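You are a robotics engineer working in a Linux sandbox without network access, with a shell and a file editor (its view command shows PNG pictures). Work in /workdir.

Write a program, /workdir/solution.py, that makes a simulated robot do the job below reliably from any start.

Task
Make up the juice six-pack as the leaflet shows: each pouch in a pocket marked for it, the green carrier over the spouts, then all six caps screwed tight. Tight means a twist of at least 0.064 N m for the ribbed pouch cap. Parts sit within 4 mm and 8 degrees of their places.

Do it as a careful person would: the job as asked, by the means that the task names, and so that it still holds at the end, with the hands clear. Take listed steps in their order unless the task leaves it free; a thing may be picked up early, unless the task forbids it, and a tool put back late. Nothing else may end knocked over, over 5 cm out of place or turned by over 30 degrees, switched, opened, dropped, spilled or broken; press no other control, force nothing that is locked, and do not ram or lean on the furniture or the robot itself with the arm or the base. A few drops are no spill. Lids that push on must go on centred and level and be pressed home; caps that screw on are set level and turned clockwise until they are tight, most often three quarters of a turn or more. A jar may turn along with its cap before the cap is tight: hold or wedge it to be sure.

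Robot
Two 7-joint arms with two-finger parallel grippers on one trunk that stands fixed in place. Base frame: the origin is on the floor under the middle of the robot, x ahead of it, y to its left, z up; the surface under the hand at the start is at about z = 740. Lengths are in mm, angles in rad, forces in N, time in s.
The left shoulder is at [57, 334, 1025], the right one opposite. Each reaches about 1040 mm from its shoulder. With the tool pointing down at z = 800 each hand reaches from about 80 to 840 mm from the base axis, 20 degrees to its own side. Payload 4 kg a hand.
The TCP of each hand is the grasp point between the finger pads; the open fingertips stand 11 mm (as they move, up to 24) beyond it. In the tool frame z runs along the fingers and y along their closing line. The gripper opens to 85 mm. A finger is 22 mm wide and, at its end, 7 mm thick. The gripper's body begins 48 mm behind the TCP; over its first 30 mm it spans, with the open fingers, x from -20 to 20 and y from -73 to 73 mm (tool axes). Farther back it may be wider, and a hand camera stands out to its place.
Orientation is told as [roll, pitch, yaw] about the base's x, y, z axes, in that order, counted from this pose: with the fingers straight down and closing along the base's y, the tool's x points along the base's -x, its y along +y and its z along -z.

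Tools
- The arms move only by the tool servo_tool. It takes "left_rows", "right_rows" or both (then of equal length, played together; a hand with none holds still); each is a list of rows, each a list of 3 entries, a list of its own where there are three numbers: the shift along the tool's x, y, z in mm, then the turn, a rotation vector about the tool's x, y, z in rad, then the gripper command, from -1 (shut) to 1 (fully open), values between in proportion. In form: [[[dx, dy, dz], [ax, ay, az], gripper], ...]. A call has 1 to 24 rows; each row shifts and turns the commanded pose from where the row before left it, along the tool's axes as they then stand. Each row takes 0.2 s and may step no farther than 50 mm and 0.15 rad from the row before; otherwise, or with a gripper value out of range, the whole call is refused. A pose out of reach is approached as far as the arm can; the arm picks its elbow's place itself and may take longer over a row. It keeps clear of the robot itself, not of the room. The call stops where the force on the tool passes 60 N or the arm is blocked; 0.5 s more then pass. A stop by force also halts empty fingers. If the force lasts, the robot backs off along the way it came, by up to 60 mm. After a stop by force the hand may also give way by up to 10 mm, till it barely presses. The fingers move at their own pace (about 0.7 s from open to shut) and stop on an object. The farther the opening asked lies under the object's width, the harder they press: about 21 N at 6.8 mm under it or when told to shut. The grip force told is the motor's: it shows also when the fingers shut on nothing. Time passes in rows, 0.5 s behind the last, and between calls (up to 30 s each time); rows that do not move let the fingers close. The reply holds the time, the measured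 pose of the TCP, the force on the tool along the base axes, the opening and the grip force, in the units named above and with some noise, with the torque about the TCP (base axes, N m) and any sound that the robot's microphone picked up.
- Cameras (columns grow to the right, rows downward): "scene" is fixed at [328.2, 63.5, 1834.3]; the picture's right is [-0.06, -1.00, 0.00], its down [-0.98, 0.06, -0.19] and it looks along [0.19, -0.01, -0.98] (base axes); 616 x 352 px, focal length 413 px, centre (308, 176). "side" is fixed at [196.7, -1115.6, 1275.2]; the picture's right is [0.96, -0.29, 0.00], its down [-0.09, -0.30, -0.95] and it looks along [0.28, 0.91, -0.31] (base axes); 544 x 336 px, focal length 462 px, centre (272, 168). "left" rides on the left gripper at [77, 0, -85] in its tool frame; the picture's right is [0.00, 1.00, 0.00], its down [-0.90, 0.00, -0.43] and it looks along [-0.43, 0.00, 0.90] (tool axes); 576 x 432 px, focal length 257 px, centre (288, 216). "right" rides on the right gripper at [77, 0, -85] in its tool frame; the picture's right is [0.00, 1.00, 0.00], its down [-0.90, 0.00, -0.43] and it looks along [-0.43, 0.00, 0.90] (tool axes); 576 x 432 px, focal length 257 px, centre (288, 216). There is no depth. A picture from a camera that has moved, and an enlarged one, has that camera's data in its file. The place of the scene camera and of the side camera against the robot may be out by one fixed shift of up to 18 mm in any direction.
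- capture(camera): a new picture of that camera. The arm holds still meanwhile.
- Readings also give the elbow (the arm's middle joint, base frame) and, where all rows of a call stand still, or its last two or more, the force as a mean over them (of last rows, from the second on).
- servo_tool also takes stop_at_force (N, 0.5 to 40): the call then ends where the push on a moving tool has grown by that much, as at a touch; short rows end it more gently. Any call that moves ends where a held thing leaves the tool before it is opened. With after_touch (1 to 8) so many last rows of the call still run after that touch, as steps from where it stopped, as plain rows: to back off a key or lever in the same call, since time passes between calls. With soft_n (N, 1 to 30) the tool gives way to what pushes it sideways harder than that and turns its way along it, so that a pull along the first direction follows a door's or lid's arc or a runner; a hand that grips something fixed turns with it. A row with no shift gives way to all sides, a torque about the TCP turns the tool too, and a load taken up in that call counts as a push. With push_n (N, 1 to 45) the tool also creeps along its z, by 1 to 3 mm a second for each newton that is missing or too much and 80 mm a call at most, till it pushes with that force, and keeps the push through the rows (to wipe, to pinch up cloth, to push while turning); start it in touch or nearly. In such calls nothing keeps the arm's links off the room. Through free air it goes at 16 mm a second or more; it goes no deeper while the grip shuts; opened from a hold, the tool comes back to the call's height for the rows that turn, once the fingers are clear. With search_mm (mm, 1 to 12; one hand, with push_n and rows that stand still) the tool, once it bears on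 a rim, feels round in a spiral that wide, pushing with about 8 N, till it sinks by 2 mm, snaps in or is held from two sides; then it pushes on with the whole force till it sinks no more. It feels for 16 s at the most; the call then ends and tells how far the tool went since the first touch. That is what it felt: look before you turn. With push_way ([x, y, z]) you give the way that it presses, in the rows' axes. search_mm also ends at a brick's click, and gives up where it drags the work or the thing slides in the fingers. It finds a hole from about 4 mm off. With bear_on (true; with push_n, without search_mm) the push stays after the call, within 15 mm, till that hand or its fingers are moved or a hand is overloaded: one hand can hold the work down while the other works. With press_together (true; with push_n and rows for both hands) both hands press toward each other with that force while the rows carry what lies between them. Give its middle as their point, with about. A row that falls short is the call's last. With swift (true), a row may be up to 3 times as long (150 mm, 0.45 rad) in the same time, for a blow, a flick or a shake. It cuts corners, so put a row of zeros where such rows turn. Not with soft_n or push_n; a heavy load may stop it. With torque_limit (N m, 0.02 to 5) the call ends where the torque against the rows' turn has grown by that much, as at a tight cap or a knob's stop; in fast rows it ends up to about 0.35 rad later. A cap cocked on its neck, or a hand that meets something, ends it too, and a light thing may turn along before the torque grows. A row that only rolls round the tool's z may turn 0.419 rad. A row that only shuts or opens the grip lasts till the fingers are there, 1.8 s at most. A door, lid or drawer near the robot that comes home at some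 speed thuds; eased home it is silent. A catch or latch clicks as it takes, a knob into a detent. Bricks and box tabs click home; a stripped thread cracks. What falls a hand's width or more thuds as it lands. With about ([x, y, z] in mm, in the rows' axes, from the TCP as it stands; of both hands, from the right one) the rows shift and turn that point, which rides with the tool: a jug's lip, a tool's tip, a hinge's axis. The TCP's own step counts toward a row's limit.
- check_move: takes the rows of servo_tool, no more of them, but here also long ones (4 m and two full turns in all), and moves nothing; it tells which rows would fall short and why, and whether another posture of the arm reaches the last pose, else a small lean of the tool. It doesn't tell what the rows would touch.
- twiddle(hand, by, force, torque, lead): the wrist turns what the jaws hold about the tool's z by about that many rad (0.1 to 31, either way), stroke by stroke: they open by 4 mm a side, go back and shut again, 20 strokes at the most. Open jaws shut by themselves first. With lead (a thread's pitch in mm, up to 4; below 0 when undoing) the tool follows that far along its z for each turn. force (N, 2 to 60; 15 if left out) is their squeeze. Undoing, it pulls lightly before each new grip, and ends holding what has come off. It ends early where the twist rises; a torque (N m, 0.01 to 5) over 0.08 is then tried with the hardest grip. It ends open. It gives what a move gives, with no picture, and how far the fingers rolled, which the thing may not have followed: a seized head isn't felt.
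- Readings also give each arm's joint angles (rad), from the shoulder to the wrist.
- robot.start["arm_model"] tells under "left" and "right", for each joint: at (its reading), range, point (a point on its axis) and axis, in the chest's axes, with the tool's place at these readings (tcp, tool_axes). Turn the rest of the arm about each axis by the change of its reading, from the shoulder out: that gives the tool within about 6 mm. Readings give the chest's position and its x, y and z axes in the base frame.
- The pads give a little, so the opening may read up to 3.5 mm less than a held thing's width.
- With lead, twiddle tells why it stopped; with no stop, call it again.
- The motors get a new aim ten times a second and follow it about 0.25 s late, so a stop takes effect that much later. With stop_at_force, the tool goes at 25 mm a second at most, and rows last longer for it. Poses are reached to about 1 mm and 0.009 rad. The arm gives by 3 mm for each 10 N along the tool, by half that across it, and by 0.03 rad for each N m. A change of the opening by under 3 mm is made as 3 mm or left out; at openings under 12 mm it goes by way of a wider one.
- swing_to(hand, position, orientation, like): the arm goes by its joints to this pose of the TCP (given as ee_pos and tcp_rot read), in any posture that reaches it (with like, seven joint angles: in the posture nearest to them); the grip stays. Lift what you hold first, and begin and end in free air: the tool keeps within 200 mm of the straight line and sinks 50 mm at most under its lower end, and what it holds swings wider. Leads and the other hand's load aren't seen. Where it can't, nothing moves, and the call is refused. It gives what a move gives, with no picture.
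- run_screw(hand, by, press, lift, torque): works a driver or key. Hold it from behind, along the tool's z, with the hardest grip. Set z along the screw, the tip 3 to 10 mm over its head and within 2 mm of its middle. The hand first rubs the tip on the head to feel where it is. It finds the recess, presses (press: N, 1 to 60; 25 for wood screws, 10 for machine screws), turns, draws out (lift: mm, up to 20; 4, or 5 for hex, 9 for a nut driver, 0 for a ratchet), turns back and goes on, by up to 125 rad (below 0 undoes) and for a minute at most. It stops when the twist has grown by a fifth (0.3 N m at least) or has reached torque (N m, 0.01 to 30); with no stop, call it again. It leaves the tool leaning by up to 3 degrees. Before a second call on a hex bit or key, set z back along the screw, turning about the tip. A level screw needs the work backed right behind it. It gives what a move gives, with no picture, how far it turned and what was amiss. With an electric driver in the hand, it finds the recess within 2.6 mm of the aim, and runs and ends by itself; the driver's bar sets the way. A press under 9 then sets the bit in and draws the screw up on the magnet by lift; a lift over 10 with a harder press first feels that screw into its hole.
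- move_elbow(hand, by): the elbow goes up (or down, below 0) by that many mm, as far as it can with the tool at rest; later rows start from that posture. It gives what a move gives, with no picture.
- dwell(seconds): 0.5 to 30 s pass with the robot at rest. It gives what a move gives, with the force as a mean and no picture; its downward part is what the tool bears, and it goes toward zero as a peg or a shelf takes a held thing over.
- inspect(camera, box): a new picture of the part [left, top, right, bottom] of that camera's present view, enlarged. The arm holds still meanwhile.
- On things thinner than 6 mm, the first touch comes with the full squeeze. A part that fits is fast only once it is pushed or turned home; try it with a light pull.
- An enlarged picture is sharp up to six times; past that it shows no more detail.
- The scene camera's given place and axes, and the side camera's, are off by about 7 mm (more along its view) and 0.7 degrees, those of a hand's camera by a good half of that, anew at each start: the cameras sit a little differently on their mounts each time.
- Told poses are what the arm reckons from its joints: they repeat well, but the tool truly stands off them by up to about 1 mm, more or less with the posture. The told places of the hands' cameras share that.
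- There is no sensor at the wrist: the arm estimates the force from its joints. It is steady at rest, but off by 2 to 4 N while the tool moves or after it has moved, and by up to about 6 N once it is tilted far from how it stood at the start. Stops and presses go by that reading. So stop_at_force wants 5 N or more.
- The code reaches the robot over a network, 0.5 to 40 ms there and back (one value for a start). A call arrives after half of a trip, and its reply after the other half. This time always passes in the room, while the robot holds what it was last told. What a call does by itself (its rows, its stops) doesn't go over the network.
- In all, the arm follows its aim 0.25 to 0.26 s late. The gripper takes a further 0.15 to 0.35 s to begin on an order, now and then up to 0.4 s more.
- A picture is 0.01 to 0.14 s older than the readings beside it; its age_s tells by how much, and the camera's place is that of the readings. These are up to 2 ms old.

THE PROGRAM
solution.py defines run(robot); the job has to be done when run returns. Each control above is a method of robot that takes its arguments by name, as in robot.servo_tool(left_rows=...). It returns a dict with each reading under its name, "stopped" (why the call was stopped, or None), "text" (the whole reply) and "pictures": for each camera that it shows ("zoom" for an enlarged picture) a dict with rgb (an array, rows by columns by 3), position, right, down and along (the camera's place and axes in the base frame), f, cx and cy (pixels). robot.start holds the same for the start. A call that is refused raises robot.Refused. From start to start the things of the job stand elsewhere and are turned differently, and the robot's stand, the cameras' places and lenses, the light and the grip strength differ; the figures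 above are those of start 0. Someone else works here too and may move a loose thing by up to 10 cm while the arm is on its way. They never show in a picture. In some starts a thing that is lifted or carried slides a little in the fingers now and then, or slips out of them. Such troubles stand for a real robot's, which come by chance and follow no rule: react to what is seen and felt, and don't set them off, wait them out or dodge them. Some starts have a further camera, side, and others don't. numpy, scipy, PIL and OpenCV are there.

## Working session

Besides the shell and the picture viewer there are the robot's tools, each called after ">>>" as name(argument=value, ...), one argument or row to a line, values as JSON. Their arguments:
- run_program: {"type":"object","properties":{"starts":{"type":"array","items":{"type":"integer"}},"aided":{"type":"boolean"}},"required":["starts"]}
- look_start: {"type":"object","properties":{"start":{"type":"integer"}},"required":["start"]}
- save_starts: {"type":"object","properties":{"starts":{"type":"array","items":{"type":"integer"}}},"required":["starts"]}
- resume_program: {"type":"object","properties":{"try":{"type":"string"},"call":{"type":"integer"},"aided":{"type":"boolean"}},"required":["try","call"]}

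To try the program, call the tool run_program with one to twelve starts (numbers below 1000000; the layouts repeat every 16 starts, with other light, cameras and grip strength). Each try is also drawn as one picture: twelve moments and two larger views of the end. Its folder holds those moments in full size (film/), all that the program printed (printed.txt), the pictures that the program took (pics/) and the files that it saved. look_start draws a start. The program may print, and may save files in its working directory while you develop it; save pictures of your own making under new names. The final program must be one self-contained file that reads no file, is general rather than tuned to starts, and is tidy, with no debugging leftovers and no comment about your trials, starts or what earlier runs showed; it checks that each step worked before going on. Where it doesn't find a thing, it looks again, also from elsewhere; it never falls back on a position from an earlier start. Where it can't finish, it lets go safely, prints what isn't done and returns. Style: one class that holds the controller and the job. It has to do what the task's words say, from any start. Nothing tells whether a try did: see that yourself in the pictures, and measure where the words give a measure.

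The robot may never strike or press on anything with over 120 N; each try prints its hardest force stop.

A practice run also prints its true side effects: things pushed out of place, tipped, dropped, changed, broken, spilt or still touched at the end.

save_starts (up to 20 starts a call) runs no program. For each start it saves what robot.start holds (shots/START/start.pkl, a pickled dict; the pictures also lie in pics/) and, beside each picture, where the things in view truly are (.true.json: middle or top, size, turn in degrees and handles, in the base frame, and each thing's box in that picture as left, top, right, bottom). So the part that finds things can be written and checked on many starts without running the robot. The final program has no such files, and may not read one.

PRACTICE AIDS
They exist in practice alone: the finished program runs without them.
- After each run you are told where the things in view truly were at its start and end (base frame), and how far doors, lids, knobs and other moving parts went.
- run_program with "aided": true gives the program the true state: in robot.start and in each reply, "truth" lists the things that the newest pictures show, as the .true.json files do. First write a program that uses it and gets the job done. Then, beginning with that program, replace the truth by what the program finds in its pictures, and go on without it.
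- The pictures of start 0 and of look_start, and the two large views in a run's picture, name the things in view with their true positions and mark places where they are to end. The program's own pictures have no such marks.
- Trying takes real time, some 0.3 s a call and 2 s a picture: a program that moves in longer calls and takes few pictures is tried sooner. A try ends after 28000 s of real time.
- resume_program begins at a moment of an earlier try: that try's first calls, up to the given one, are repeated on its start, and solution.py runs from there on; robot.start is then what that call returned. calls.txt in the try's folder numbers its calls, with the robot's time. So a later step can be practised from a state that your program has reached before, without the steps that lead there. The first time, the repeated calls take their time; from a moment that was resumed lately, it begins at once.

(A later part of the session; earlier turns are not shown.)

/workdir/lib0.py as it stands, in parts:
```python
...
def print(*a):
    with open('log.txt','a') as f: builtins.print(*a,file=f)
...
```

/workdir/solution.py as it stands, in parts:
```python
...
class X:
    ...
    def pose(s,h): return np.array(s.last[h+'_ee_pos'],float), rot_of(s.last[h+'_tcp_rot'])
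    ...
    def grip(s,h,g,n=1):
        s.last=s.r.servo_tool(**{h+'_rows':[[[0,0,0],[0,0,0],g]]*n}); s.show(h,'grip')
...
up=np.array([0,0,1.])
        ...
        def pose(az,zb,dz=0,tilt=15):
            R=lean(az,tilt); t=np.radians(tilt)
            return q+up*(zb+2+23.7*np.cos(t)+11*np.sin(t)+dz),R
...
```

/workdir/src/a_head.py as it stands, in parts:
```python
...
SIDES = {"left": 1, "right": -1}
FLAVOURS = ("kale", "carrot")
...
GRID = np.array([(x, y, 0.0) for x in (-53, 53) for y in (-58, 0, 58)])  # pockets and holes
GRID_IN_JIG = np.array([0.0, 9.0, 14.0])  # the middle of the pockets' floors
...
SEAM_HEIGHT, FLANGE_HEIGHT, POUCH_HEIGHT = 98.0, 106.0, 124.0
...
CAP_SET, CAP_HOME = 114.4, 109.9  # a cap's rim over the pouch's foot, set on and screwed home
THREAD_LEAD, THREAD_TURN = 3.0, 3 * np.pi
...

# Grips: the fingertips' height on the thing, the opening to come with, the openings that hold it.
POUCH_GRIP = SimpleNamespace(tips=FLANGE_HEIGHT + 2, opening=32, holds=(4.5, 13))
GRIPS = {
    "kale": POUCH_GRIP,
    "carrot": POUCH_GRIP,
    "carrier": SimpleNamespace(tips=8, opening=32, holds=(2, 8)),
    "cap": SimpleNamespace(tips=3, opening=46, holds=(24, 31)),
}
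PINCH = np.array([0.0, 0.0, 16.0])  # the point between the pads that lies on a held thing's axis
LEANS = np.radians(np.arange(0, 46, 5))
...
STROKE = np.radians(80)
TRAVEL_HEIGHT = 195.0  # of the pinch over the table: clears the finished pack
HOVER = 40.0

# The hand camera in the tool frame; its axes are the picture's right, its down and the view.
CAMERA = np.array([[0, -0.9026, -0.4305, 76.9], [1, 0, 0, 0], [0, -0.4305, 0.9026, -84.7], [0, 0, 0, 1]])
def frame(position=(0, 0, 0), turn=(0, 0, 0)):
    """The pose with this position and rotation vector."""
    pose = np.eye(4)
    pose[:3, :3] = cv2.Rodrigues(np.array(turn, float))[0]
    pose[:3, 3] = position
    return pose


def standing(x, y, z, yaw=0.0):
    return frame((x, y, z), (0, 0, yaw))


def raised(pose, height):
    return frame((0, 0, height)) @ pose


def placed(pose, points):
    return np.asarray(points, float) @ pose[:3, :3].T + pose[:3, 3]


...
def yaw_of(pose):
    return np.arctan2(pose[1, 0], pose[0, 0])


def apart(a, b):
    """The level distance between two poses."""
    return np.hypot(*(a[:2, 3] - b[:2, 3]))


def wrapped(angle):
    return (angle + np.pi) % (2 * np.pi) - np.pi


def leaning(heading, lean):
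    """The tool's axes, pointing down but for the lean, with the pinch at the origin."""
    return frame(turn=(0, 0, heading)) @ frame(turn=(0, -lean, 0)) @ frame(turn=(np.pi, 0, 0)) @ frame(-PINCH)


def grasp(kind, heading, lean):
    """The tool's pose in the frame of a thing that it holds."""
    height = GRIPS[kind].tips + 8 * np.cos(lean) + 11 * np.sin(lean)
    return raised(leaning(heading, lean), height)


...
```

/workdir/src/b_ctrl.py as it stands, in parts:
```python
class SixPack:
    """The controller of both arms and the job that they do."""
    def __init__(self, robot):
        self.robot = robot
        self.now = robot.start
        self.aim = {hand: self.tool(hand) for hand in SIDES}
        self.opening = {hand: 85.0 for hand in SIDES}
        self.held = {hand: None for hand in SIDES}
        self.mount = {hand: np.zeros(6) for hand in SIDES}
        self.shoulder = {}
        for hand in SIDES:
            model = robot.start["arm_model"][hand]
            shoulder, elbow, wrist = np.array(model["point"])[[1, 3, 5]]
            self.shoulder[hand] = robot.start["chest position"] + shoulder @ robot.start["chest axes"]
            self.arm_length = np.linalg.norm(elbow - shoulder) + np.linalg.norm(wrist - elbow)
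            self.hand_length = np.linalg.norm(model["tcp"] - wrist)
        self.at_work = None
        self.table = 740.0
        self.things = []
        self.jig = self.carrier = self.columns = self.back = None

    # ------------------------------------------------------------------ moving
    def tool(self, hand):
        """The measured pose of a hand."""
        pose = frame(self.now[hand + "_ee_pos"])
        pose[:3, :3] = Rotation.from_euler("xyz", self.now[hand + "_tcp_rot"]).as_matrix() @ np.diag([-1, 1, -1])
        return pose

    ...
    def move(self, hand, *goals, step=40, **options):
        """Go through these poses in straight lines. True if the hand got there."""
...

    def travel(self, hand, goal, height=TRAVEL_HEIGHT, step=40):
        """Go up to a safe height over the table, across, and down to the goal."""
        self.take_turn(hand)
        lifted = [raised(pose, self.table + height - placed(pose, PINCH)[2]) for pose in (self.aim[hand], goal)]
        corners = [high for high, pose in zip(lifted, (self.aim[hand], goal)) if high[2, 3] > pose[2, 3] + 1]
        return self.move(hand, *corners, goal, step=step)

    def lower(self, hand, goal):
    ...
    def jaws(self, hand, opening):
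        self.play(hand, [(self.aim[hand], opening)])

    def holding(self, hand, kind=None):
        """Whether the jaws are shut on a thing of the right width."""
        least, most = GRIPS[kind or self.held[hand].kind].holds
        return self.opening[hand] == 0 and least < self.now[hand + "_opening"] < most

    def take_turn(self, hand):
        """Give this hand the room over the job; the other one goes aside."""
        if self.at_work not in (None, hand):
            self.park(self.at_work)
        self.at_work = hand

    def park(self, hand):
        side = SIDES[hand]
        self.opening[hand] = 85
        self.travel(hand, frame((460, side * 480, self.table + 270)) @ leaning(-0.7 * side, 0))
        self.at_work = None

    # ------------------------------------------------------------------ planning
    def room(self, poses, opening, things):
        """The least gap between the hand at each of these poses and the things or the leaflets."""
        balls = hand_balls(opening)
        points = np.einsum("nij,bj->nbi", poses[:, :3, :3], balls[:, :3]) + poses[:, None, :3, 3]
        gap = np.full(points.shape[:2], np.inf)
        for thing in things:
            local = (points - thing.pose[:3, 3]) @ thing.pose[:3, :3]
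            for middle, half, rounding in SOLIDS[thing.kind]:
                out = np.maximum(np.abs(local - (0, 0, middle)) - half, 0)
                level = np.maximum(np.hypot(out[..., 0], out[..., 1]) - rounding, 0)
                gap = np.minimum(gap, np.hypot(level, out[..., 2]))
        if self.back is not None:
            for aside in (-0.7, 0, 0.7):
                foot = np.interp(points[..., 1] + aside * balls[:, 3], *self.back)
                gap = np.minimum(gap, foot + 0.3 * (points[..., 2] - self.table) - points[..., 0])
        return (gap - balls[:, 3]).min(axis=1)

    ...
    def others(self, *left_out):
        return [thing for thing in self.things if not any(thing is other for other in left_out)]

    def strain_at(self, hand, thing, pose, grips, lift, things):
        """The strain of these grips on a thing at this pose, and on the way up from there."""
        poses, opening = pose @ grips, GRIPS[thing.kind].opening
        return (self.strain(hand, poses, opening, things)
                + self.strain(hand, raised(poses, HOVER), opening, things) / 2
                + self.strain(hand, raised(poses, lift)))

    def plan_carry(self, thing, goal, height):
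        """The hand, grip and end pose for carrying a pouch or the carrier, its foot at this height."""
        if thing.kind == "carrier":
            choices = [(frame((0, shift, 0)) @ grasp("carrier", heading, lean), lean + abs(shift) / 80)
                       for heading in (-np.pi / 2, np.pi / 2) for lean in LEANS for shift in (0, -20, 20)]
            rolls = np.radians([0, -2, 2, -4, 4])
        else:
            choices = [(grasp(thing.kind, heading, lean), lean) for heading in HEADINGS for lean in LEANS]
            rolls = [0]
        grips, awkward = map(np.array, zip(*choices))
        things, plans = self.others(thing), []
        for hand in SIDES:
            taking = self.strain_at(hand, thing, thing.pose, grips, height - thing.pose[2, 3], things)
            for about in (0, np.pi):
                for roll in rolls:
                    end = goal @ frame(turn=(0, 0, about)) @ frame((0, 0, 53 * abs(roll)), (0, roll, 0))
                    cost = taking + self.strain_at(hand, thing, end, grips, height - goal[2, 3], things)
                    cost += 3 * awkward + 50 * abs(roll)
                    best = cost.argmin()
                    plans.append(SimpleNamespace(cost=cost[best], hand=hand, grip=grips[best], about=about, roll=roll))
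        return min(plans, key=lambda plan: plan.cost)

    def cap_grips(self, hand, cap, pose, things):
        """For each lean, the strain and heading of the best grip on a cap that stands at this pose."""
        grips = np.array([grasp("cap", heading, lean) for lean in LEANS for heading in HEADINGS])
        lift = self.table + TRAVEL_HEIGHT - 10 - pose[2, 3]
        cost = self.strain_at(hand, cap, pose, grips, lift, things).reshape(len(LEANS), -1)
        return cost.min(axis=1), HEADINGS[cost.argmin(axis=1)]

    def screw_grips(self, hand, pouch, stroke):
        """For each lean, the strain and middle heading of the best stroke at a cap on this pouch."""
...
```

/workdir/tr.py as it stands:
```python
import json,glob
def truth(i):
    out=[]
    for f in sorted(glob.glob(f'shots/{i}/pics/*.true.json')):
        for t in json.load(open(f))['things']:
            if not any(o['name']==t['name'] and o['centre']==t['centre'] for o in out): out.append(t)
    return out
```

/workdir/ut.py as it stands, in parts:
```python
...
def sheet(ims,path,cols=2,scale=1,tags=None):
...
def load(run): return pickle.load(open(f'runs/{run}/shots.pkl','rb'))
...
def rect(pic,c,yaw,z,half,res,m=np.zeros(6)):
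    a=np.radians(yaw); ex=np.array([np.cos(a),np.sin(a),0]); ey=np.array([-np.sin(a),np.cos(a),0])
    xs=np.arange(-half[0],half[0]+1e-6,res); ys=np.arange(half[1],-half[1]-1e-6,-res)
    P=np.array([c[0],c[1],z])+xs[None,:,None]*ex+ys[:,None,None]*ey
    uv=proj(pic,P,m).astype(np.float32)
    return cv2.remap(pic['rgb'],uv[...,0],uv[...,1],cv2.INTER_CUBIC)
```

View /workdir/v/a.png

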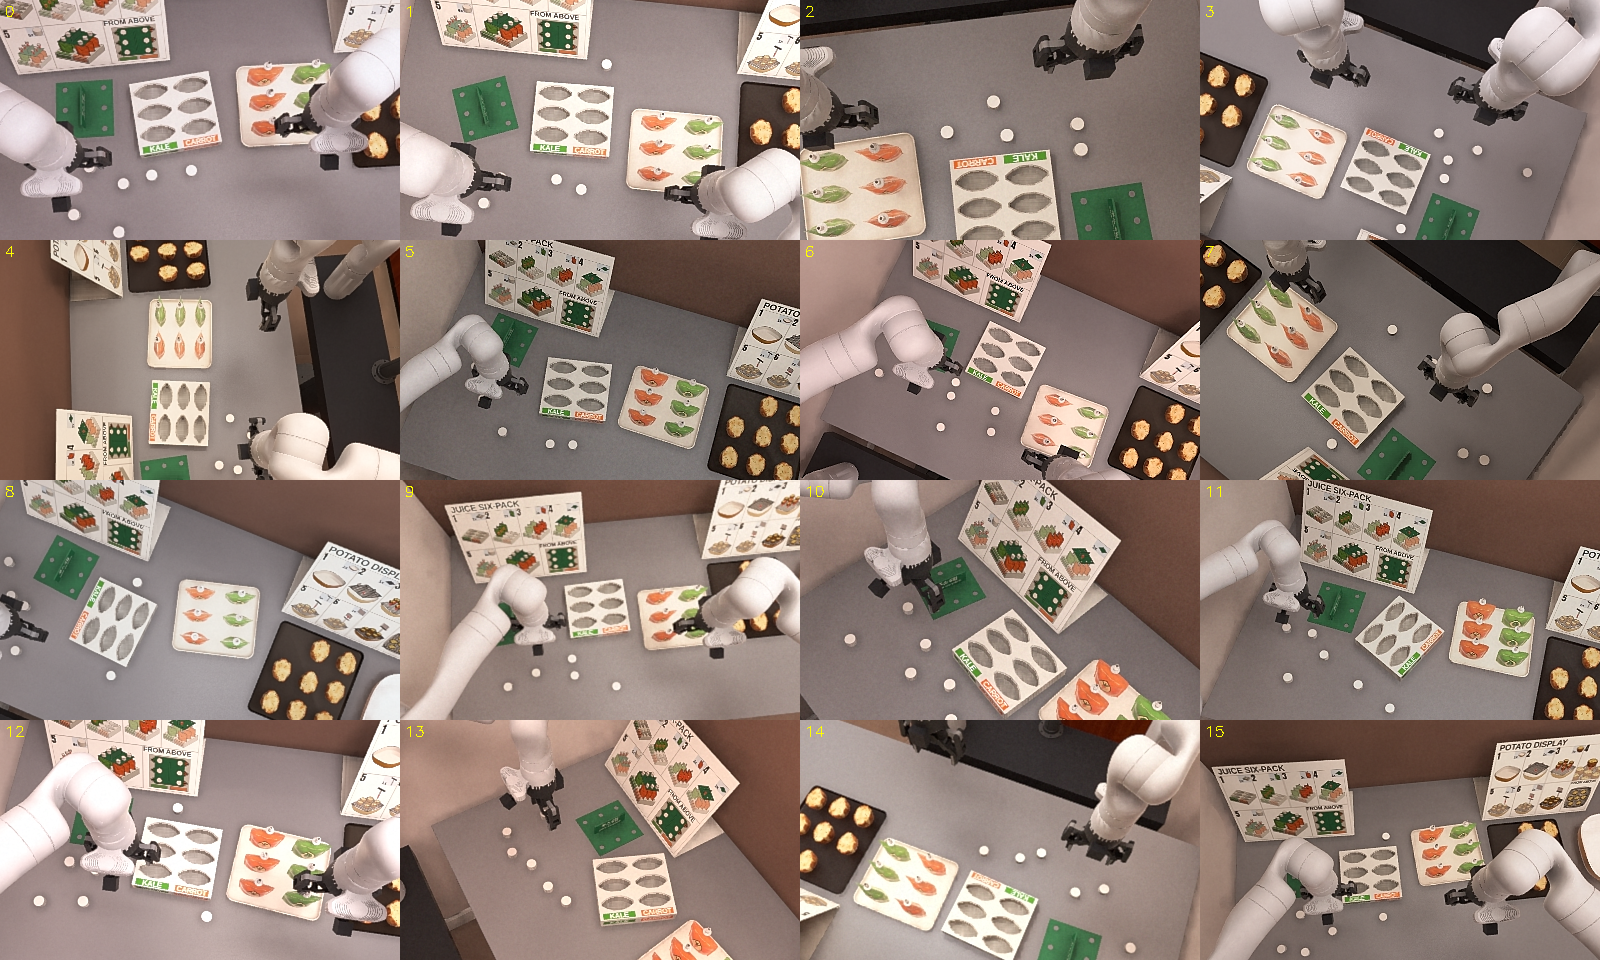

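View /workdir/v/b.png

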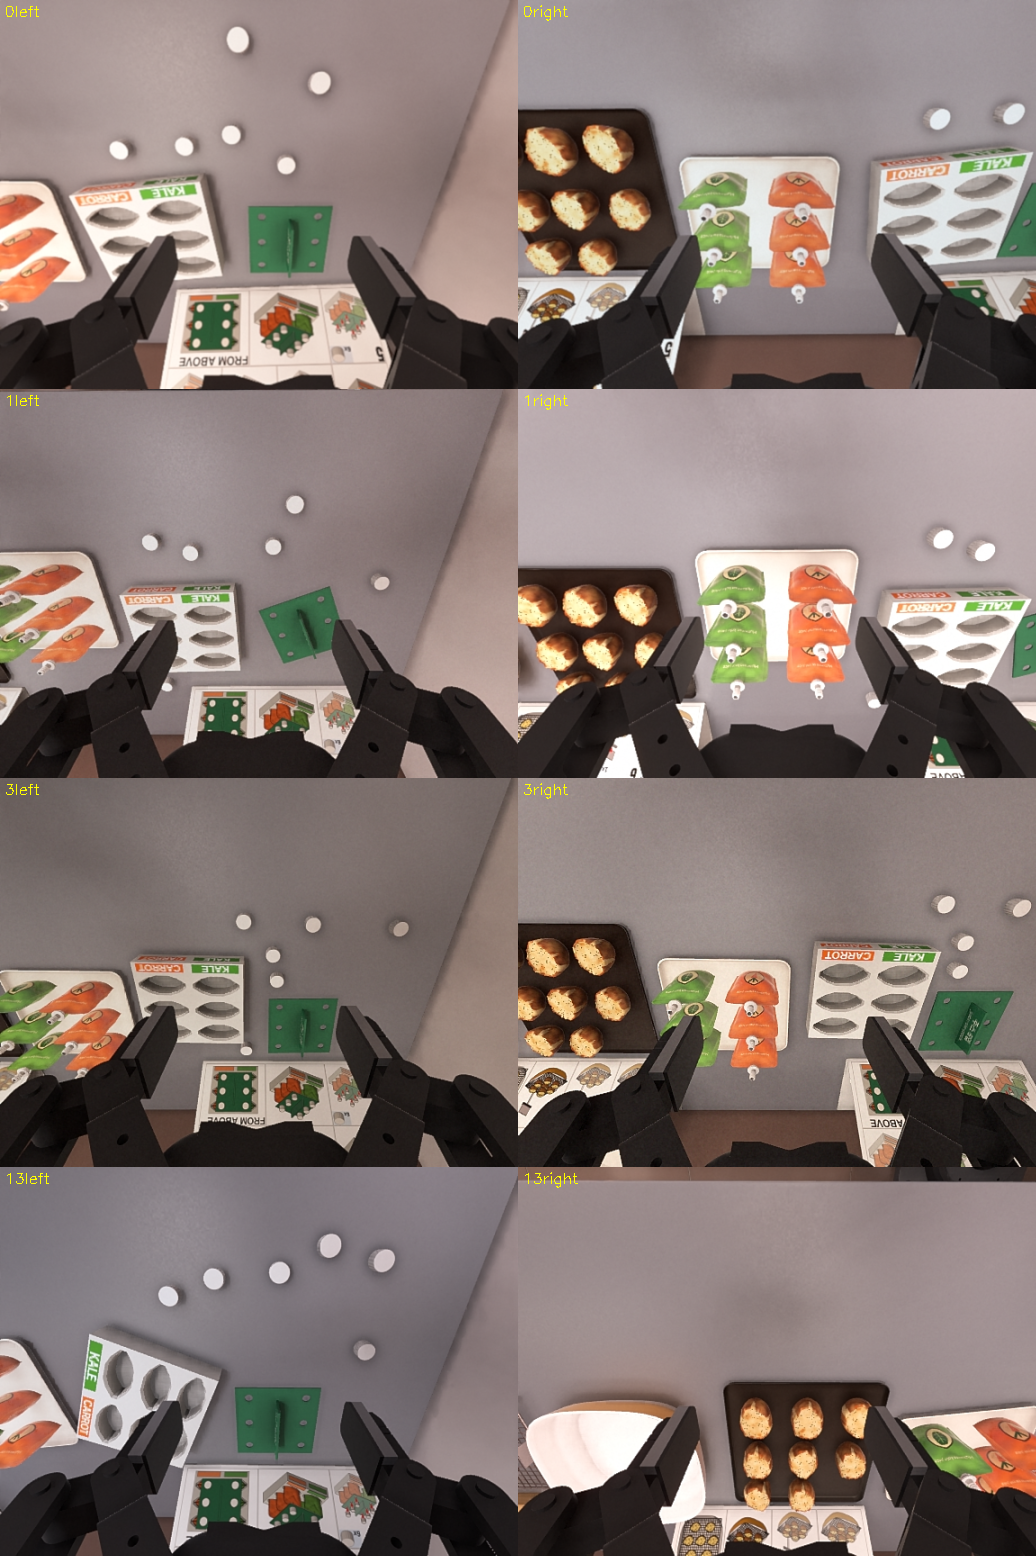

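```bash
cd /workdir && python3 -c "
import pickle
from ut import *
exec(open('src/a_head.py').read()+open('src/b_ctrl.py').read())
ims=[];tags=[]
np.set_printoptions(precision=3,suppress=True)
for i in range(16):
    s=pickle.load(open(f'shots/{i}/start.pkl','rb'))
    S=SixPack(SimpleNamespace(start=s))
    o=[]
    for h in SIDES:
        p=s['pictures'][h]; C=np.eye(4); C[:3,:3]=np.array([p['right'],p['down'],p['along']]).T; C[:3,3]=p['position']
        M=np.linalg.inv(S.tool(h))@C; o.append((np.round(s[h+'_ee_pos']),M[:3,3].round(1),M[2,2].round(3)))
    print(i,*o[0],*o[1],np.round(s['left_elbow']),np.round(s['chest position']))
    if 'side' in s['pictures']: ims.append(s['pictures']['side']['rgb']);tags.append(i)
sheet(ims[:6],'v/a.png',3,0.9,tags)
"
```

```text
0 [ 468.  275. 1036.] [ 76.8   0.4 -84.7] 0.902 [ 514. -178. 1024.] [ 76.7   0.1 -84.3] 0.902 [ 217.  459. 1393.] [   0.    0. 1025.]
1 [ 487.  241. 1072.] [ 76.8   0.4 -84.8] 0.903 [ 506. -196. 1001.] [ 76.7   0.5 -84.1] 0.903 [ 194.  347. 1423.] [   0.    0. 1025.]
2 [ 440.  132. 1091.] [ 76.7  -0.3 -84.7] 0.903 [ 478. -258. 1022.] [ 77.   -0.4 -84.6] 0.903 [ 186.  315. 1426.] [   0.   -0. 1025.]
3 [ 409.  210. 1097.] [ 76.6   0.1 -84.4] 0.902 [ 449.  -96. 1072.] [ 76.4   0.  -84.1] 0.902 [ 129.  348. 1440.] [  -0.    0. 1025.]
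4 [ 495.  224. 1058.] [ 77.    0.2 -84.6] 0.903 [ 446. -114. 1100.] [ 77.1   0.5 -84.2] 0.903 [ 212.  353. 1416.] [   0.    0. 1025.]
5 [ 504.  202. 1026.] [ 76.7  -0.1 -84.7] 0.903 [ 404. -655.  996.] [ 77.1  -0.1 -84.1] 0.903 [ 241.  361. 1403.] [   0.   -0. 1025.]
6 [ 524.  145. 1025.] [ 77.3  -0.4 -84.7] 0.902 [ 408. -212. 1096.] [ 77.3   0.1 -84.1] 0.902 [ 284.  343. 1381.] [   0.    0. 1024.]
7 [ 494.  227. 1018.] [ 76.7   0.3 -84.5] 0.903 [ 513. -181. 1040.] [ 76.4  -0.1 -83.9] 0.903 [ 239.  397. 1400.] [   0.   -0. 1025.]
8 [ 467.  279. 1072.] [ 77.   -0.3 -84.6] 0.904 [ 464. -580. 1097.] [ 77.9   0.  -84. ] 0.903 [ 212.  464. 1394.] [   0.    0. 1025.]
9 [525. 140. 992.] [ 77.1   0.1 -84.6] 0.903 [ 466. -279. 1043.] [ 77.3   0.2 -84.1] 0.903 [ 288.  334. 1378.] [  -0.    0. 1025.]
10 [ 515.  174. 1017.] [ 76.5   0.5 -84.9] 0.902 [ 408. -651. 1007.] [ 76.    0.  -84.2] 0.902 [ 272.  365. 1387.] [  -0.   -0. 1025.]
11 [ 509.  297. 1009.] [ 76.4  -0.5 -85. ] 0.903 [ 322. -558. 1072.] [ 76.7  -0.6 -84.2] 0.903 [ 254.  475. 1369.] [   0.   -0. 1025.]
12 [ 516.  171. 1003.] [ 76.3  -0.2 -84.4] 0.902 [ 489. -236. 1037.] [ 76.4  -0.3 -84. ] 0.902 [ 270.  350. 1389.] [   0.   -0. 1025.]
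13 [ 512.  183. 1010.] [ 77.2   0.3 -84.8] 0.902 [ 401. -657.  998.] [ 76.9   0.3 -84.3] 0.902 [ 262.  358. 1393.] [  -0.   -0. 1025.]
14 [ 488.  238. 1010.] [ 76.9   0.5 -84.9] 0.904 [ 429. -166. 1093.] [ 76.7   0.3 -84.2] 0.903 [ 215.  362. 1415.] [   0.    0. 1025.]
15 [504. 204. 995.] [ 77.   -0.  -84.6] 0.903 [ 433. -156. 1098.] [ 77.2   0.  -84.2] 0.903 [ 269.  399. 1384.] [  -0.    0. 1025.]
```

View /workdir/v/a.png

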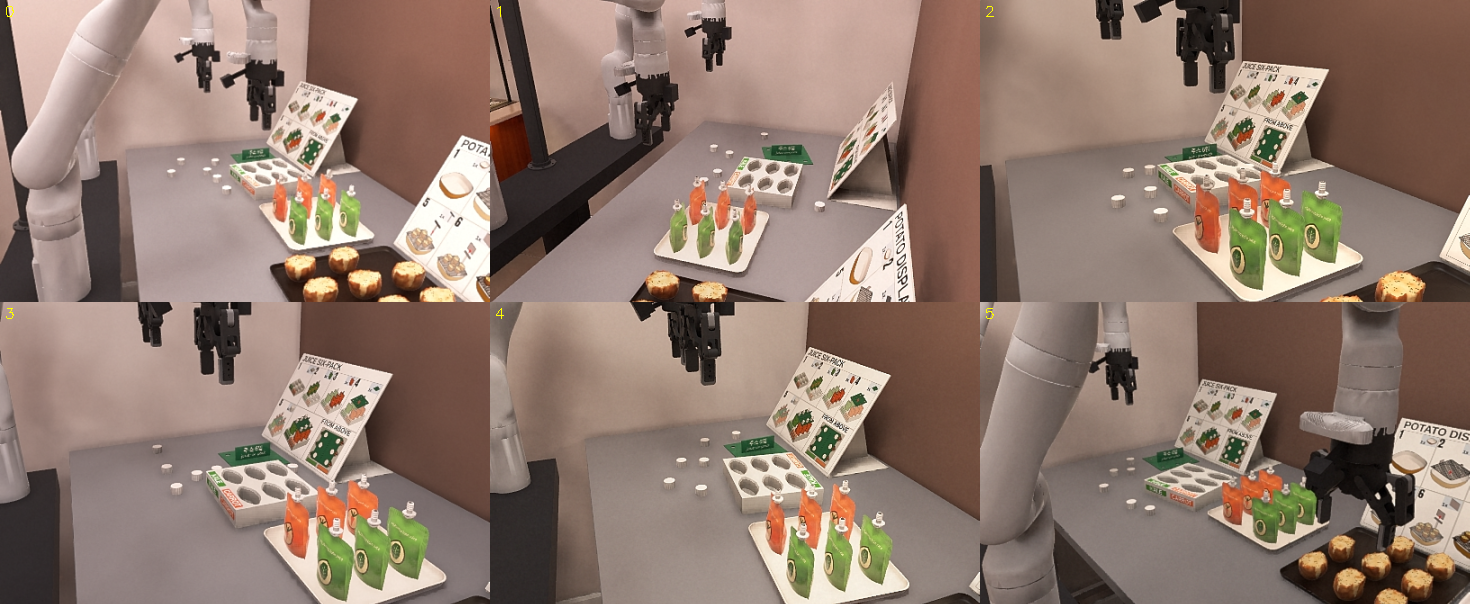

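```bash
cd /workdir && python3 -c "
import pickle
from ut import *
from tr import truth
ims=[];tags=[]
for i in range(16):
    s=pickle.load(open(f'shots/{i}/start.pkl','rb'))
    im=rect(s['pictures']['left'],(600,450),-90,740,(450,350),3).copy()
    for y in range(100,900,100):
        c=int((900-y)/3); cv2.line(im,(c,0),(c,8),(255,0,0),1); cv2.putText(im,str(y//100),(c,20),0,0.35,(255,0,0),1)
    ims.append(im);tags.append('')
    print(i,max(t['centre'][1] for t in truth(i) if 'cap' in t['name'].split()),end='; ')
sheet(ims,'v/a.png',4,1,tags)
"
```

```text
0 360.0; 1 480.0; 2 182.0; 3 480.0; 4 433.0; 5 399.0; 6 375.0; 7 424.0; 8 545.0; 9 301.0; 10 339.0; 11 404.0; 12 433.0; 13 352.0; 14 461.0; 15 430.0; 
```

View /workdir/v/a.png

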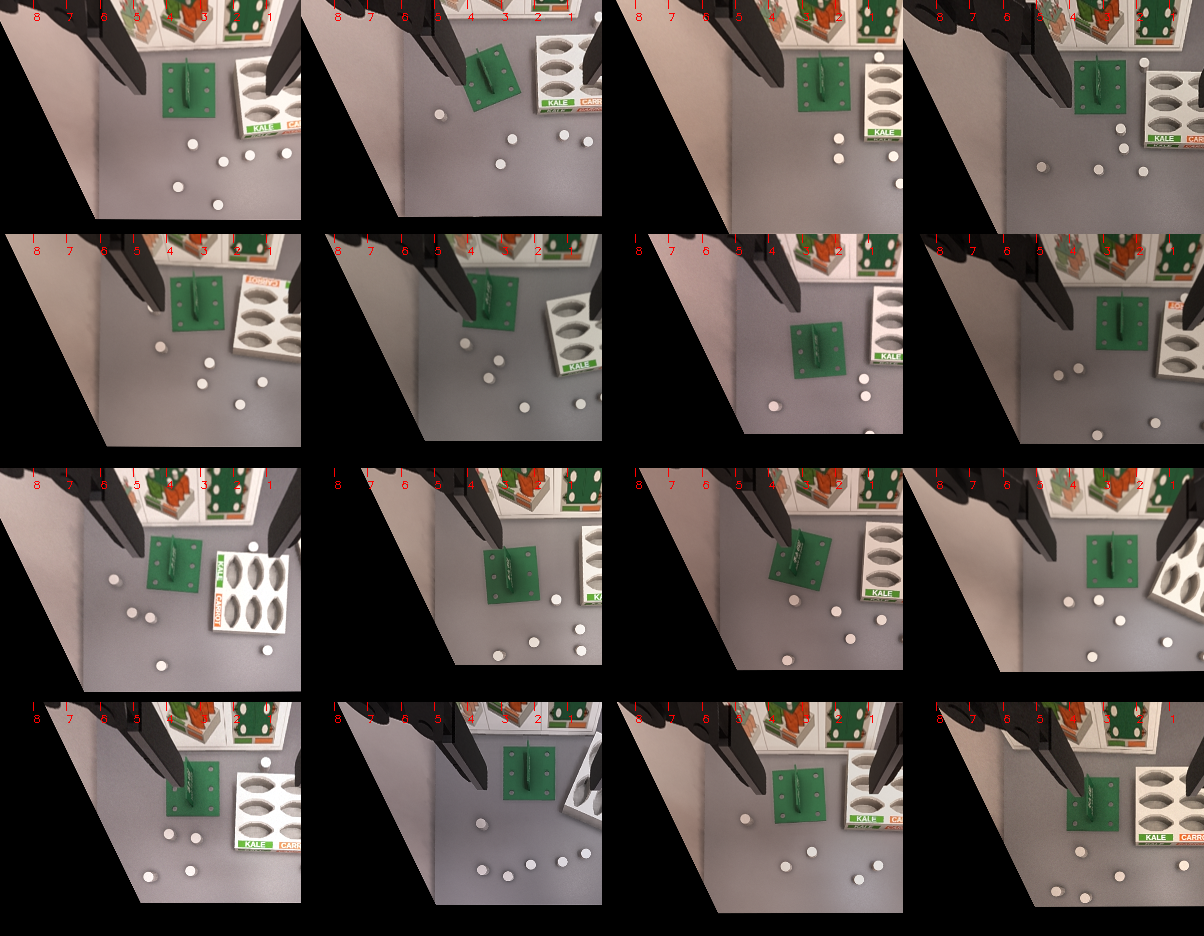

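```bash
cd /workdir && python3 - <<'EOF'
import re
h=open('src/a_head.py').read()
h=h.replace('''# Grips: the fingertips' height on the thing, the opening to come with, the openings that hold it.
POUCH_GRIP = SimpleNamespace(tips=FLANGE_HEIGHT + 2, opening=32, holds=(4.5, 13))''','''# Grips: the fingertips' height on the thing, the opening to come with, the openings that hold it,
# and the height of its foot over the table when it is carried.
POUCH_GRIP = SimpleNamespace(tips=FLANGE_HEIGHT + 2, opening=32, holds=(4.5, 13), carry=150)''')
h=h.replace("holds=(2, 8))","holds=(2, 8), carry=160)").replace("holds=(24, 31))","holds=(24, 31), carry=180)")
h=h.replace("HOVER = 40.0\n","HOVER = 40.0\nTRIES = 5\n")
open('src/a_head.py','w').write(h)
b=open('src/b_ctrl.py').read()
b=b.replace('''        self.held = {hand: None for hand in SIDES}
''','''        self.held = {hand: None for hand in SIDES}
        self.grip = {hand: None for hand in SIDES}
''')
b=b.replace("self.jig = self.carrier = self.columns = self.back = None","self.jig = self.carrier = self.columns = self.back = None\n        self.wall = 480.0")
b=b.replace('''    def travel(self, hand, goal, height=TRAVEL_HEIGHT, step=40):
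        """Go up to a safe height over the table, across, and down to the goal."""
        self.take_turn(hand)
        lifted = [raised(pose, self.table + height - placed(pose, PINCH)[2]) for pose in (self.aim[hand], goal)]
        corners = [high for high, pose in zip(lifted, (self.aim[hand], goal)) if high[2, 3] > pose[2, 3] + 1]
        return self.move(hand, *corners, goal, step=step)
''','''    def travel(self, hand, goal):
        """Go up to a safe height over the table, across, and down to the goal."""
        self.take_turn(hand)
        height = self.table + TRAVEL_HEIGHT
        if self.held[hand]:
            height = self.table + GRIPS[self.held[hand].kind].carry + placed(self.grip[hand], PINCH)[2]
        ends = [(pose, height - placed(pose, PINCH)[2]) for pose in (self.aim[hand], goal)]
        return self.move(hand, *[raised(pose, lift) for pose, lift in ends if lift > 1], goal)
''')
b=b.replace('''        side = SIDES[hand]
        self.opening[hand] = 85
        self.travel(hand, frame((460, side * 480, self.table + 270)) @ leaning(-0.7 * side, 0))
        self.at_work = None
''','''        side = SIDES[hand]
        self.at_work = hand
        self.travel(hand, frame((270, side * 380 - 50, self.table + 320)) @ leaning(-0.7 * side, 0))
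        self.at_work = None
''')
b=b.replace('''        gap = np.full(points.shape[:2], np.inf)
''','''        gap = self.wall - points[..., 1]
''').replace("and the things or the leaflets","and the things, the leaflets or the wall")
b=b.replace('''    def strain_at(self, hand, thing, pose, grips, lift, things):
        """The strain of these grips on a thing at this pose, and on the way up from there."""
        poses, opening = pose @ grips, GRIPS[thing.kind].opening
''','''    def strain_at(self, hand, thing, pose, grips, things):
        """The strain of these grips on a thing at this pose, and on the way up from there."""
        poses, opening = pose @ grips, GRIPS[thing.kind].opening
        lift = self.table + GRIPS[thing.kind].carry - pose[2, 3]
''')
b=b.replace("def plan_carry(self, thing, goal, height):","def plan_carry(self, thing, goal):").replace("a pouch or the carrier, its foot at this height.","a pouch or the carrier to this pose.")
b=b.replace("grips, height - thing.pose[2, 3], things)","grips, things)")
b=b.replace('''                    end = goal @ frame(turn=(0, 0, about)) @ frame((0, 0, 53 * abs(roll)), (0, roll, 0))
                    cost = taking + self.strain_at(hand, thing, end, grips, height - goal[2, 3], things)
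''','''                    turn = frame(turn=(0, 0, about)) @ frame((0, 0, 53 * abs(roll)), (0, roll, 0))
                    cost = taking + self.strain_at(hand, thing, goal @ turn, grips, things)
''').replace("grip=grips[best], about=about, roll=roll))","grip=grips[best], turn=turn))")
b=b.replace('''        lift = self.table + TRAVEL_HEIGHT - 10 - pose[2, 3]
        cost = self.strain_at(hand, cap, pose, grips, lift, things)''','''        cost = self.strain_at(hand, cap, pose, grips, things)''')
b+='''
    def plan_cap(self, cap, ends):
        """The hand, grip and turn for carrying a cap; ends gives a hand's grips where it is to go."""
        plans = []
        for hand in SIDES:
            taking, headings = self.cap_grips(hand, cap, cap.pose, self.others(cap))
            giving, end_headings = ends(hand)
            best = np.argmin(taking + giving + LEANS)
            cost = (taking + giving + LEANS)[best] + (hand != self.at_work)
            turn = frame(turn=(0, 0, end_headings[best] - headings[best]))
            plans.append(SimpleNamespace(cost=cost, hand=hand, grip=grasp("cap", headings[best], LEANS[best]), turn=turn))
        return min(plans, key=lambda plan: plan.cost)
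'''
open('src/b_ctrl.py','w').write(b)
EOF
cat > src/d_job.py <<'EOF'

    # ------------------------------------------------------------------ handling

    def loose(self, kind):
        return [thing for thing in self.things if thing.kind == kind and thing.seat is None]

    def seated(self, *kinds):
        return [thing for thing in self.things if thing.kind in kinds and thing.seat is not None]

    def take(self, thing, plan):
        """Pick a thing up as planned, going by a look from close by. True if it is in the hand."""
        hand = plan.hand
        if not np.isfinite(plan.cost):
            return False
        self.take_turn(hand)
        self.opening[hand] = GRIPS[thing.kind].opening
        if not self.travel(hand, raised(thing.pose @ plan.grip, HOVER)) or not self.locate(hand, thing):
            return False
        self.move(hand, raised(thing.pose @ plan.grip, HOVER))
        if self.lower(hand, thing.pose @ plan.grip) > 3 or not self.locate(hand, thing):
            return False
        if apart(self.tool(hand), thing.pose @ plan.grip) > 4:
            return False
        self.move(hand, thing.pose @ plan.grip)
        self.jaws(hand, 0)
        if not self.holding(hand, thing.kind):
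            return False
        self.held[hand], self.grip[hand] = thing, plan.grip
        self.origin = thing.pose
        return self.move(hand, raised(self.aim[hand], HOVER), step=15) and self.holding(hand)

    def release(self, hand):
        """Open the jaws where they are and draw them up."""
        thing, self.held[hand] = self.held[hand], None
        if thing:
            thing.pose = self.tool(hand) @ np.linalg.inv(self.grip[hand])
        if self.opening[hand] < 20:
            self.jaws(hand, GRIPS[thing.kind if thing else "cap"].opening)
        self.move(hand, raised(self.aim[hand], HOVER), step=15)

    def put(self, hand, goal, hover, slack):
        """Lower the held thing to the pose that goal() gives after a look. True if it is home there."""
        thing = self.held[hand]
        for _ in range(3):
            self.travel(hand, raised(goal() @ self.grip[hand], hover))
            if not self.holding(hand) or not self.sight(hand):
                return False
            self.move(hand, raised(goal() @ self.grip[hand], hover))
            short = self.lower(hand, raised(goal() @ self.grip[hand], -2))
            if not self.holding(hand):
                return False
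            if short < slack:
                self.release(hand)
                return True
            self.move(hand, raised(goal() @ self.grip[hand], hover))
        return False

    def let_go(self):
        """Set what a hand still holds back where it was taken, and open."""
        for hand in SIDES:
            if self.held[hand] and self.holding(hand):
                self.travel(hand, raised(self.origin @ self.grip[hand], HOVER))
                self.lower(hand, raised(self.origin @ self.grip[hand], -5))
            if self.held[hand] or self.opening[hand] == 0:
                self.release(hand)

    def persist(self, step, *arguments):
        """Do a step; where it fails, look the table over anew and try again."""
        for _ in range(TRIES):
            if step(*arguments):
                return True
            self.let_go()
            self.survey()
        return False

    # ------------------------------------------------------------------ the job

    def pocket(self, index):
        return self.jig.pose @ frame(GRID[index] + GRID_IN_JIG)

    def bring_caps_out(self):
        """Move the caps that the finished pack would bar the way to into the open."""
        top = raised(self.jig.pose @ frame(GRID_IN_JIG), FLANGE_HEIGHT)
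        pack = [SimpleNamespace(kind="carrier", pose=top)]
        pack += [SimpleNamespace(kind="kale", pose=self.pocket(index)) for index in range(len(GRID))]
        for cap in self.loose("cap"):
            if min(self.cap_grips(hand, cap, cap.pose, self.others(cap) + pack)[0][:7].min() for hand in SIDES) < 4:
                continue
            spot = self.free_spot()
            plan = self.plan_cap(cap, lambda hand: self.cap_grips(hand, cap, spot, self.others(cap)))
            if not (self.take(cap, plan) and self.put(plan.hand, lambda: spot @ plan.turn, 25, 8)):
                return False
            cap.pose = spot
        return True

    def fill(self, index):
        """Stand a pouch of the flavour that it is marked for in a pocket."""
        pouches = self.loose(self.columns[index // 3])
        if not pouches:
            return False
        pouch = max(pouches, key=lambda thing: thing.pose[0, 3])
        plan = self.plan_carry(pouch, self.pocket(index))
        if not (self.take(pouch, plan) and self.put(plan.hand, lambda: self.pocket(index) @ plan.turn, 45, 10)):
            return False
        pouch.seat, pouch.pose = index, self.pocket(index) @ plan.turn
        self.locate(plan.hand, pouch)
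        return True

    def carrier_seat(self):
        """The carrier's pose on the pouches' flanges, with its holes round the spouts as they stand."""
        pouches = sorted(self.seated(*FLAVOURS), key=lambda pouch: pouch.seat)
        spouts = np.array([pouch.pose[:3, 3] for pouch in pouches])
        middle = spouts.mean(axis=0)
        yaw = np.angle(((spouts - middle) @ (1, 1j, 0) * (GRID @ (1, -1j, 0))).sum())
        return raised(standing(*middle, yaw), FLANGE_HEIGHT)

    def fit_carrier(self):
        """Lay the carrier over the six spouts."""
        plan = self.plan_carry(self.carrier, self.carrier_seat())
        if not (self.take(self.carrier, plan) and self.put(plan.hand, lambda: self.carrier_seat() @ plan.turn, HOVER, 8)):
            return False
        self.carrier.seat, self.carrier.pose = self.jig, self.carrier_seat()
        self.locate(plan.hand, self.carrier)
        return True

    def set_cap(self, pouch):
        """Set a cap level on this pouch's spout."""
        def goal():
            return frame(placed(pouch.pose, (0, 0, CAP_SET)))

        ends = {hand: self.screw_grips(hand, pouch, 0) for hand in SIDES}
        plans = [(self.plan_cap(cap, ends.get), cap) for cap in self.loose("cap")]
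        if not plans:
            return False
        plan, cap = min(plans, key=lambda choice: choice[0].cost)
        self.target = pouch
        if not (self.take(cap, plan) and self.put(plan.hand, lambda: goal() @ plan.turn, HOVER, 6)):
            return False
        cap.seat, cap.pose = pouch, goal()
        return True

    def screw(self, pouch):
        """Turn the cap on this pouch clockwise, stroke by stroke, until it is tight."""
        cap = next(cap for cap in self.seated("cap") if cap.seat is pouch)
        choices = {hand: self.screw_grips(hand, pouch, STROKE) for hand in SIDES}
        hand = min(SIDES, key=lambda hand: choices[hand][0].min() + (hand != self.at_work))
        best = choices[hand][0].argmin()
        lean, first = LEANS[best], choices[hand][1][best] + STROKE / 2

        def at(angle, turned):
            sunk = THREAD_LEAD * min(turned, THREAD_TURN) / (2 * np.pi)
            return frame(placed(pouch.pose, (0, 0, CAP_SET - sunk))) @ grasp("cap", first - angle, lean)

        self.take_turn(hand)
        self.opening[hand] = 40
        above = raised(at(0, 0), HOVER)
        if apart(frame(placed(self.aim[hand], PINCH)), cap.pose) < 10:
            self.move(hand, above)
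        else:
            self.travel(hand, above)
        self.locate(hand, cap)
        self.lower(hand, at(0, 0))
        strokes = int(np.ceil(THREAD_TURN / STROKE))
        sweep = THREAD_TURN / strokes
        angles = np.linspace(0, sweep, 11)
        for stroke in range(strokes):
            self.jaws(hand, 0)
            if not self.holding(hand, "cap"):
                return False
            steps = [(at(angle, stroke * sweep + angle), 0) for angle in angles[1:]]
            steps += [(steps[-1][0], 0), (steps[-1][0], 40)]
            steps += [(at(angle, (stroke + 1) * sweep), 40) for angle in angles[-2::-1]]
            self.play(hand, steps)
        for _ in range(8):
            self.move(hand, at(STROKE / 3, THREAD_TURN))
            start = self.tool(hand)
            self.now = self.robot.twiddle(hand=hand, by=0.3, lead=THREAD_LEAD, torque=0.1 + 0.23 * lean)
            self.aim[hand], self.opening[hand] = self.tool(hand), 40
            if self.twiddled(hand, start, cap):
                break
        cap.pose = frame(placed(pouch.pose, (0, 0, CAP_HOME)))
        self.release(hand)
        self.locate(hand, cap)
        return True

    def steps(self):
        """The leaflet's steps in their order, each as its description, method and arguments."""
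        yield "the caps are not all within reach", self.bring_caps_out
        for flavour in FLAVOURS:
            pockets = [index for index in range(len(GRID)) if self.columns[index // 3] == flavour]
            for index in sorted(pockets, key=lambda index: -self.pocket(index)[0, 3]):
                yield f"a {flavour} pouch is not in its pocket", self.fill, index
        yield "the carrier is not over the spouts", self.fit_carrier
        for pouch in sorted(self.seated(*FLAVOURS), key=lambda pouch: -pouch.pose[0, 3]):
            yield "a cap is not on its spout", self.set_cap, pouch
            yield "a cap is not tight", self.screw, pouch

    def run(self):
        try:
            self.calibrate()
            for hand in SIDES:
                self.park(hand)
            self.survey()
            for failure, *step in self.steps():
                if not self.persist(*step):
                    print(f"Not done: {failure}, and the steps after that one were left.")
                    break
            else:
                print("The six-pack is made up.")
        finally:
            self.let_go()
            if self.at_work:
                self.park(self.at_work)
EOF
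cat > src/dev_aided.py <<'EOF'


import pickle, builtins, traceback, os
def print(*a):
    with open('log.txt','a') as f: builtins.print(*a,file=f)
KINDS={'pouch jig':'jig','pouch carrier':'carrier','ribbed pouch cap':'cap','uncapped kale pouch':'kale','uncapped carrot pouch':'carrot'}
HALF={'jig':22,'carrier':21.5,'cap':9.5,'kale':62,'carrot':62}
r1=lambda v:np.round(np.asarray(v,float),1).tolist()
def tpose(t):
    k=KINDS[t['name']]
    return standing(*t['centre'][:2],t['foot_top_z'][0] if t['tilt']<2 else t['centre'][2]-HALF[k],0 if k=='cap' else np.radians(t['yaw']))
class Dev(SixPack):
    n=0; emax=0; target=None
    def play(self,hand,steps,**o):
        ok=super().play(hand,steps,**o)
        self.emax=max(self.emax,self.now['left_elbow'][1])
        if not ok and not o: print('  !play',hand,self.now['time'],self.now['stopped'],r1(self.now[hand+'_ee_pos']),r1(steps[-1][0][:3,3]),r1(self.now[hand+'_force']),self.now[hand+'_opening'])
        if 'sound' in self.now['text'] or 'heard' in self.now['text']: print('  SOUND',[l for l in self.now['text'].split('\n') if 'sound' in l or 'heard' in l])
        return ok
    def shot(self,hand,tag,thing=None):
        r=self.robot.capture(camera=hand); self.n+=1
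        os.makedirs('sh',exist_ok=True)
        idx=lambda t:next((i for i,o in enumerate(self.things) if o is t),None)
        pickle.dump(dict(tag=tag,hand=hand,pic=r['pictures'][hand],truth=r['truth'],tool=self.tool(hand),opening=self.now[hand+'_opening'],grip=self.grip[hand],
            things=[(t.kind,t.pose,t.seat is not None) for t in self.things],thing=idx(thing),held=idx(self.held[hand]),target=idx(self.target),time=self.now['time']),open(f'sh/{self.n:03d}.pkl','wb'))
        return [t for t in r['truth'] if t['name'] in KINDS]
    def calibrate(self):
        os.makedirs('sh',exist_ok=True); pickle.dump(self.robot.start,open('sh/start.pkl','wb'))
        self.wall=490
    def survey(self):
        T=[]
        for hand in SIDES:
            self.take_turn(hand); self.opening[hand]=85
            for x,lean in ((400,0),(640,25)):
                self.travel(hand,frame((x,SIDES[hand]*220,self.table+320))@leaning(0,np.radians(lean)))
                for t in self.shot(hand,'survey'):
                    if not any(o['centre']==t['centre'] for o in T): T.append(t)
        self.wall=max([490]+[t['centre'][1]+100 for t in T])
        keep=[t for t in self.things if t.seat is not None]
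        if self.jig is None: self.jig=SimpleNamespace(kind='jig',seat=0,pose=None); keep.append(self.jig); self.carrier=SimpleNamespace(kind='carrier',seat=None,pose=None)
        for t in T:
            k=KINDS[t['name']]; p=tpose(t)
            if t['tilt']>3: print('  TILTED',t)
            if k=='jig':
                if self.jig.pose is not None and apart(p,self.jig.pose)>3: print('  JIG MOVED',r1(self.jig.pose[:2,3]),t)
                self.jig.pose=p
            elif k=='carrier':
                if self.carrier.seat is None: self.carrier.pose=p; keep.append(self.carrier)
            elif p[2,3]<750: keep.append(SimpleNamespace(kind=k,seat=None,pose=p))
        self.things=keep; self.columns=FLAVOURS
        ys=np.arange(-700,700,10.); c=self.carrier.pose if self.back is None else None
        if self.back is None: self.back=(ys,np.where(ys>self.jig.pose[1,3]-40,max(800,c[0,3]+110),900 ))
        print('survey',self.now['time'],len(keep),'elbow',self.emax)
    def nearest(self,T,kind,pose):
        c=[t for t in T if KINDS[t['name']]==kind]
        return min(c,key=lambda t:np.linalg.norm(tpose(t)[:3,3]-pose[:3,3])) if c else None
    def locate(self,hand,thing):
        t=self.nearest(self.shot(hand,'locate',thing),thing.kind,thing.pose); p=tpose(t); d=p[:3,3]-thing.pose[:3,3]
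        dy=wrapped(2*(yaw_of(p)-yaw_of(thing.pose)))/2
        if np.linalg.norm(d)>1.5 or thing.seat is not None or t['tilt']>1: print('  loc',self.n,thing.kind,'seat' if thing.seat is not None else '',r1(d),r1(np.degrees(dy)),'tilt',t['tilt'])
        if np.linalg.norm(d)>20 or t['tilt']>8: return False
        if thing.seat is None: thing.pose=standing(*p[:3,3],yaw_of(thing.pose)+dy)
        return True
    def sight(self,hand):
        T=self.shot(hand,'sight'); th=self.held[hand]; b=self.tool(hand)@np.linalg.inv(self.grip[hand])
        t=self.nearest(T,th.kind,b); d=np.array(t['centre'])-placed(b,(0,0,HALF[th.kind]))
        dy=0 if th.kind=='cap' else np.degrees(wrapped(2*(np.radians(t['yaw'])-yaw_of(b)))/2)
        print('  inhand',self.n,th.kind,hand[0],'lean',round(np.degrees(np.arccos(-self.grip[hand][2,2]))),'d(tool)',r1(d@self.tool(hand)[:3,:3]),'dz',r1(d[2]),'yaw',r1(dy),'tilt',t['tilt'],'op',self.now[hand+'_opening'],self.now[hand+'_finger_force'])
        j=self.nearest(T,'jig',self.jig.pose)
        if j and apart(tpose(j),self.jig.pose)>3: print('  JIG MOVED',j); self.jig.pose=tpose(j)
        if np.linalg.norm(d)>2 and t['tilt']<3: self.grip[hand]=np.linalg.inv(frame(d)@b)@self.tool(hand)
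        return True
    def lower(self,hand,goal):
        s=super().lower(hand,goal)
        if self.held[hand] or s>0: print('  lower',r1(s),r1(self.now[hand+'_force']),(self.now['stopped'] or '')[:40])
        if self.held[hand]: self.shot(hand,'down')
        return s
    def take(self,thing,plan):
        ok=super().take(thing,plan); hand=plan.hand
        print('take',thing.kind,hand,r1(thing.pose[:2,3]),'cost',r1(plan.cost),ok,self.now['time'],self.now[hand+'_opening'])
        if self.held[hand]: self.shot(hand,'lifted')
        return ok
    def free_spot(self):
        c=[standing(x,y,self.table) for x in range(380,500,20) for y in range(0,320,20)]
        return max(c,key=lambda s:min(min(apart(s,t.pose)-(140 if t.kind in('jig','carrier') else 20) for t in self.things),90)-abs(s[1,3]-200)/20)
    def twiddled(self,hand,start,cap):
        d=wrapped(yaw_of(start)-yaw_of(self.tool(hand)))
        print('  tw',r1(np.degrees(np.arccos(-start[2,2]))),round(d,2),self.now.get('fingers rolled'),self.now.get('strokes'),(self.now['stopped'] or '')[:40])
        return bool(self.now['stopped']) and abs(self.now['fingers rolled'])<0.08
def run(robot):
    d=Dev(robot)
    try: d.run()
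    except Exception: print(traceback.format_exc())
    print('end',d.now['time'],'elbow',d.emax)
EOF
cat src/a_head.py src/b_ctrl.py src/d_job.py src/dev_aided.py > solution.py && python3 -c "import solution"
```

```text
(no output)
```

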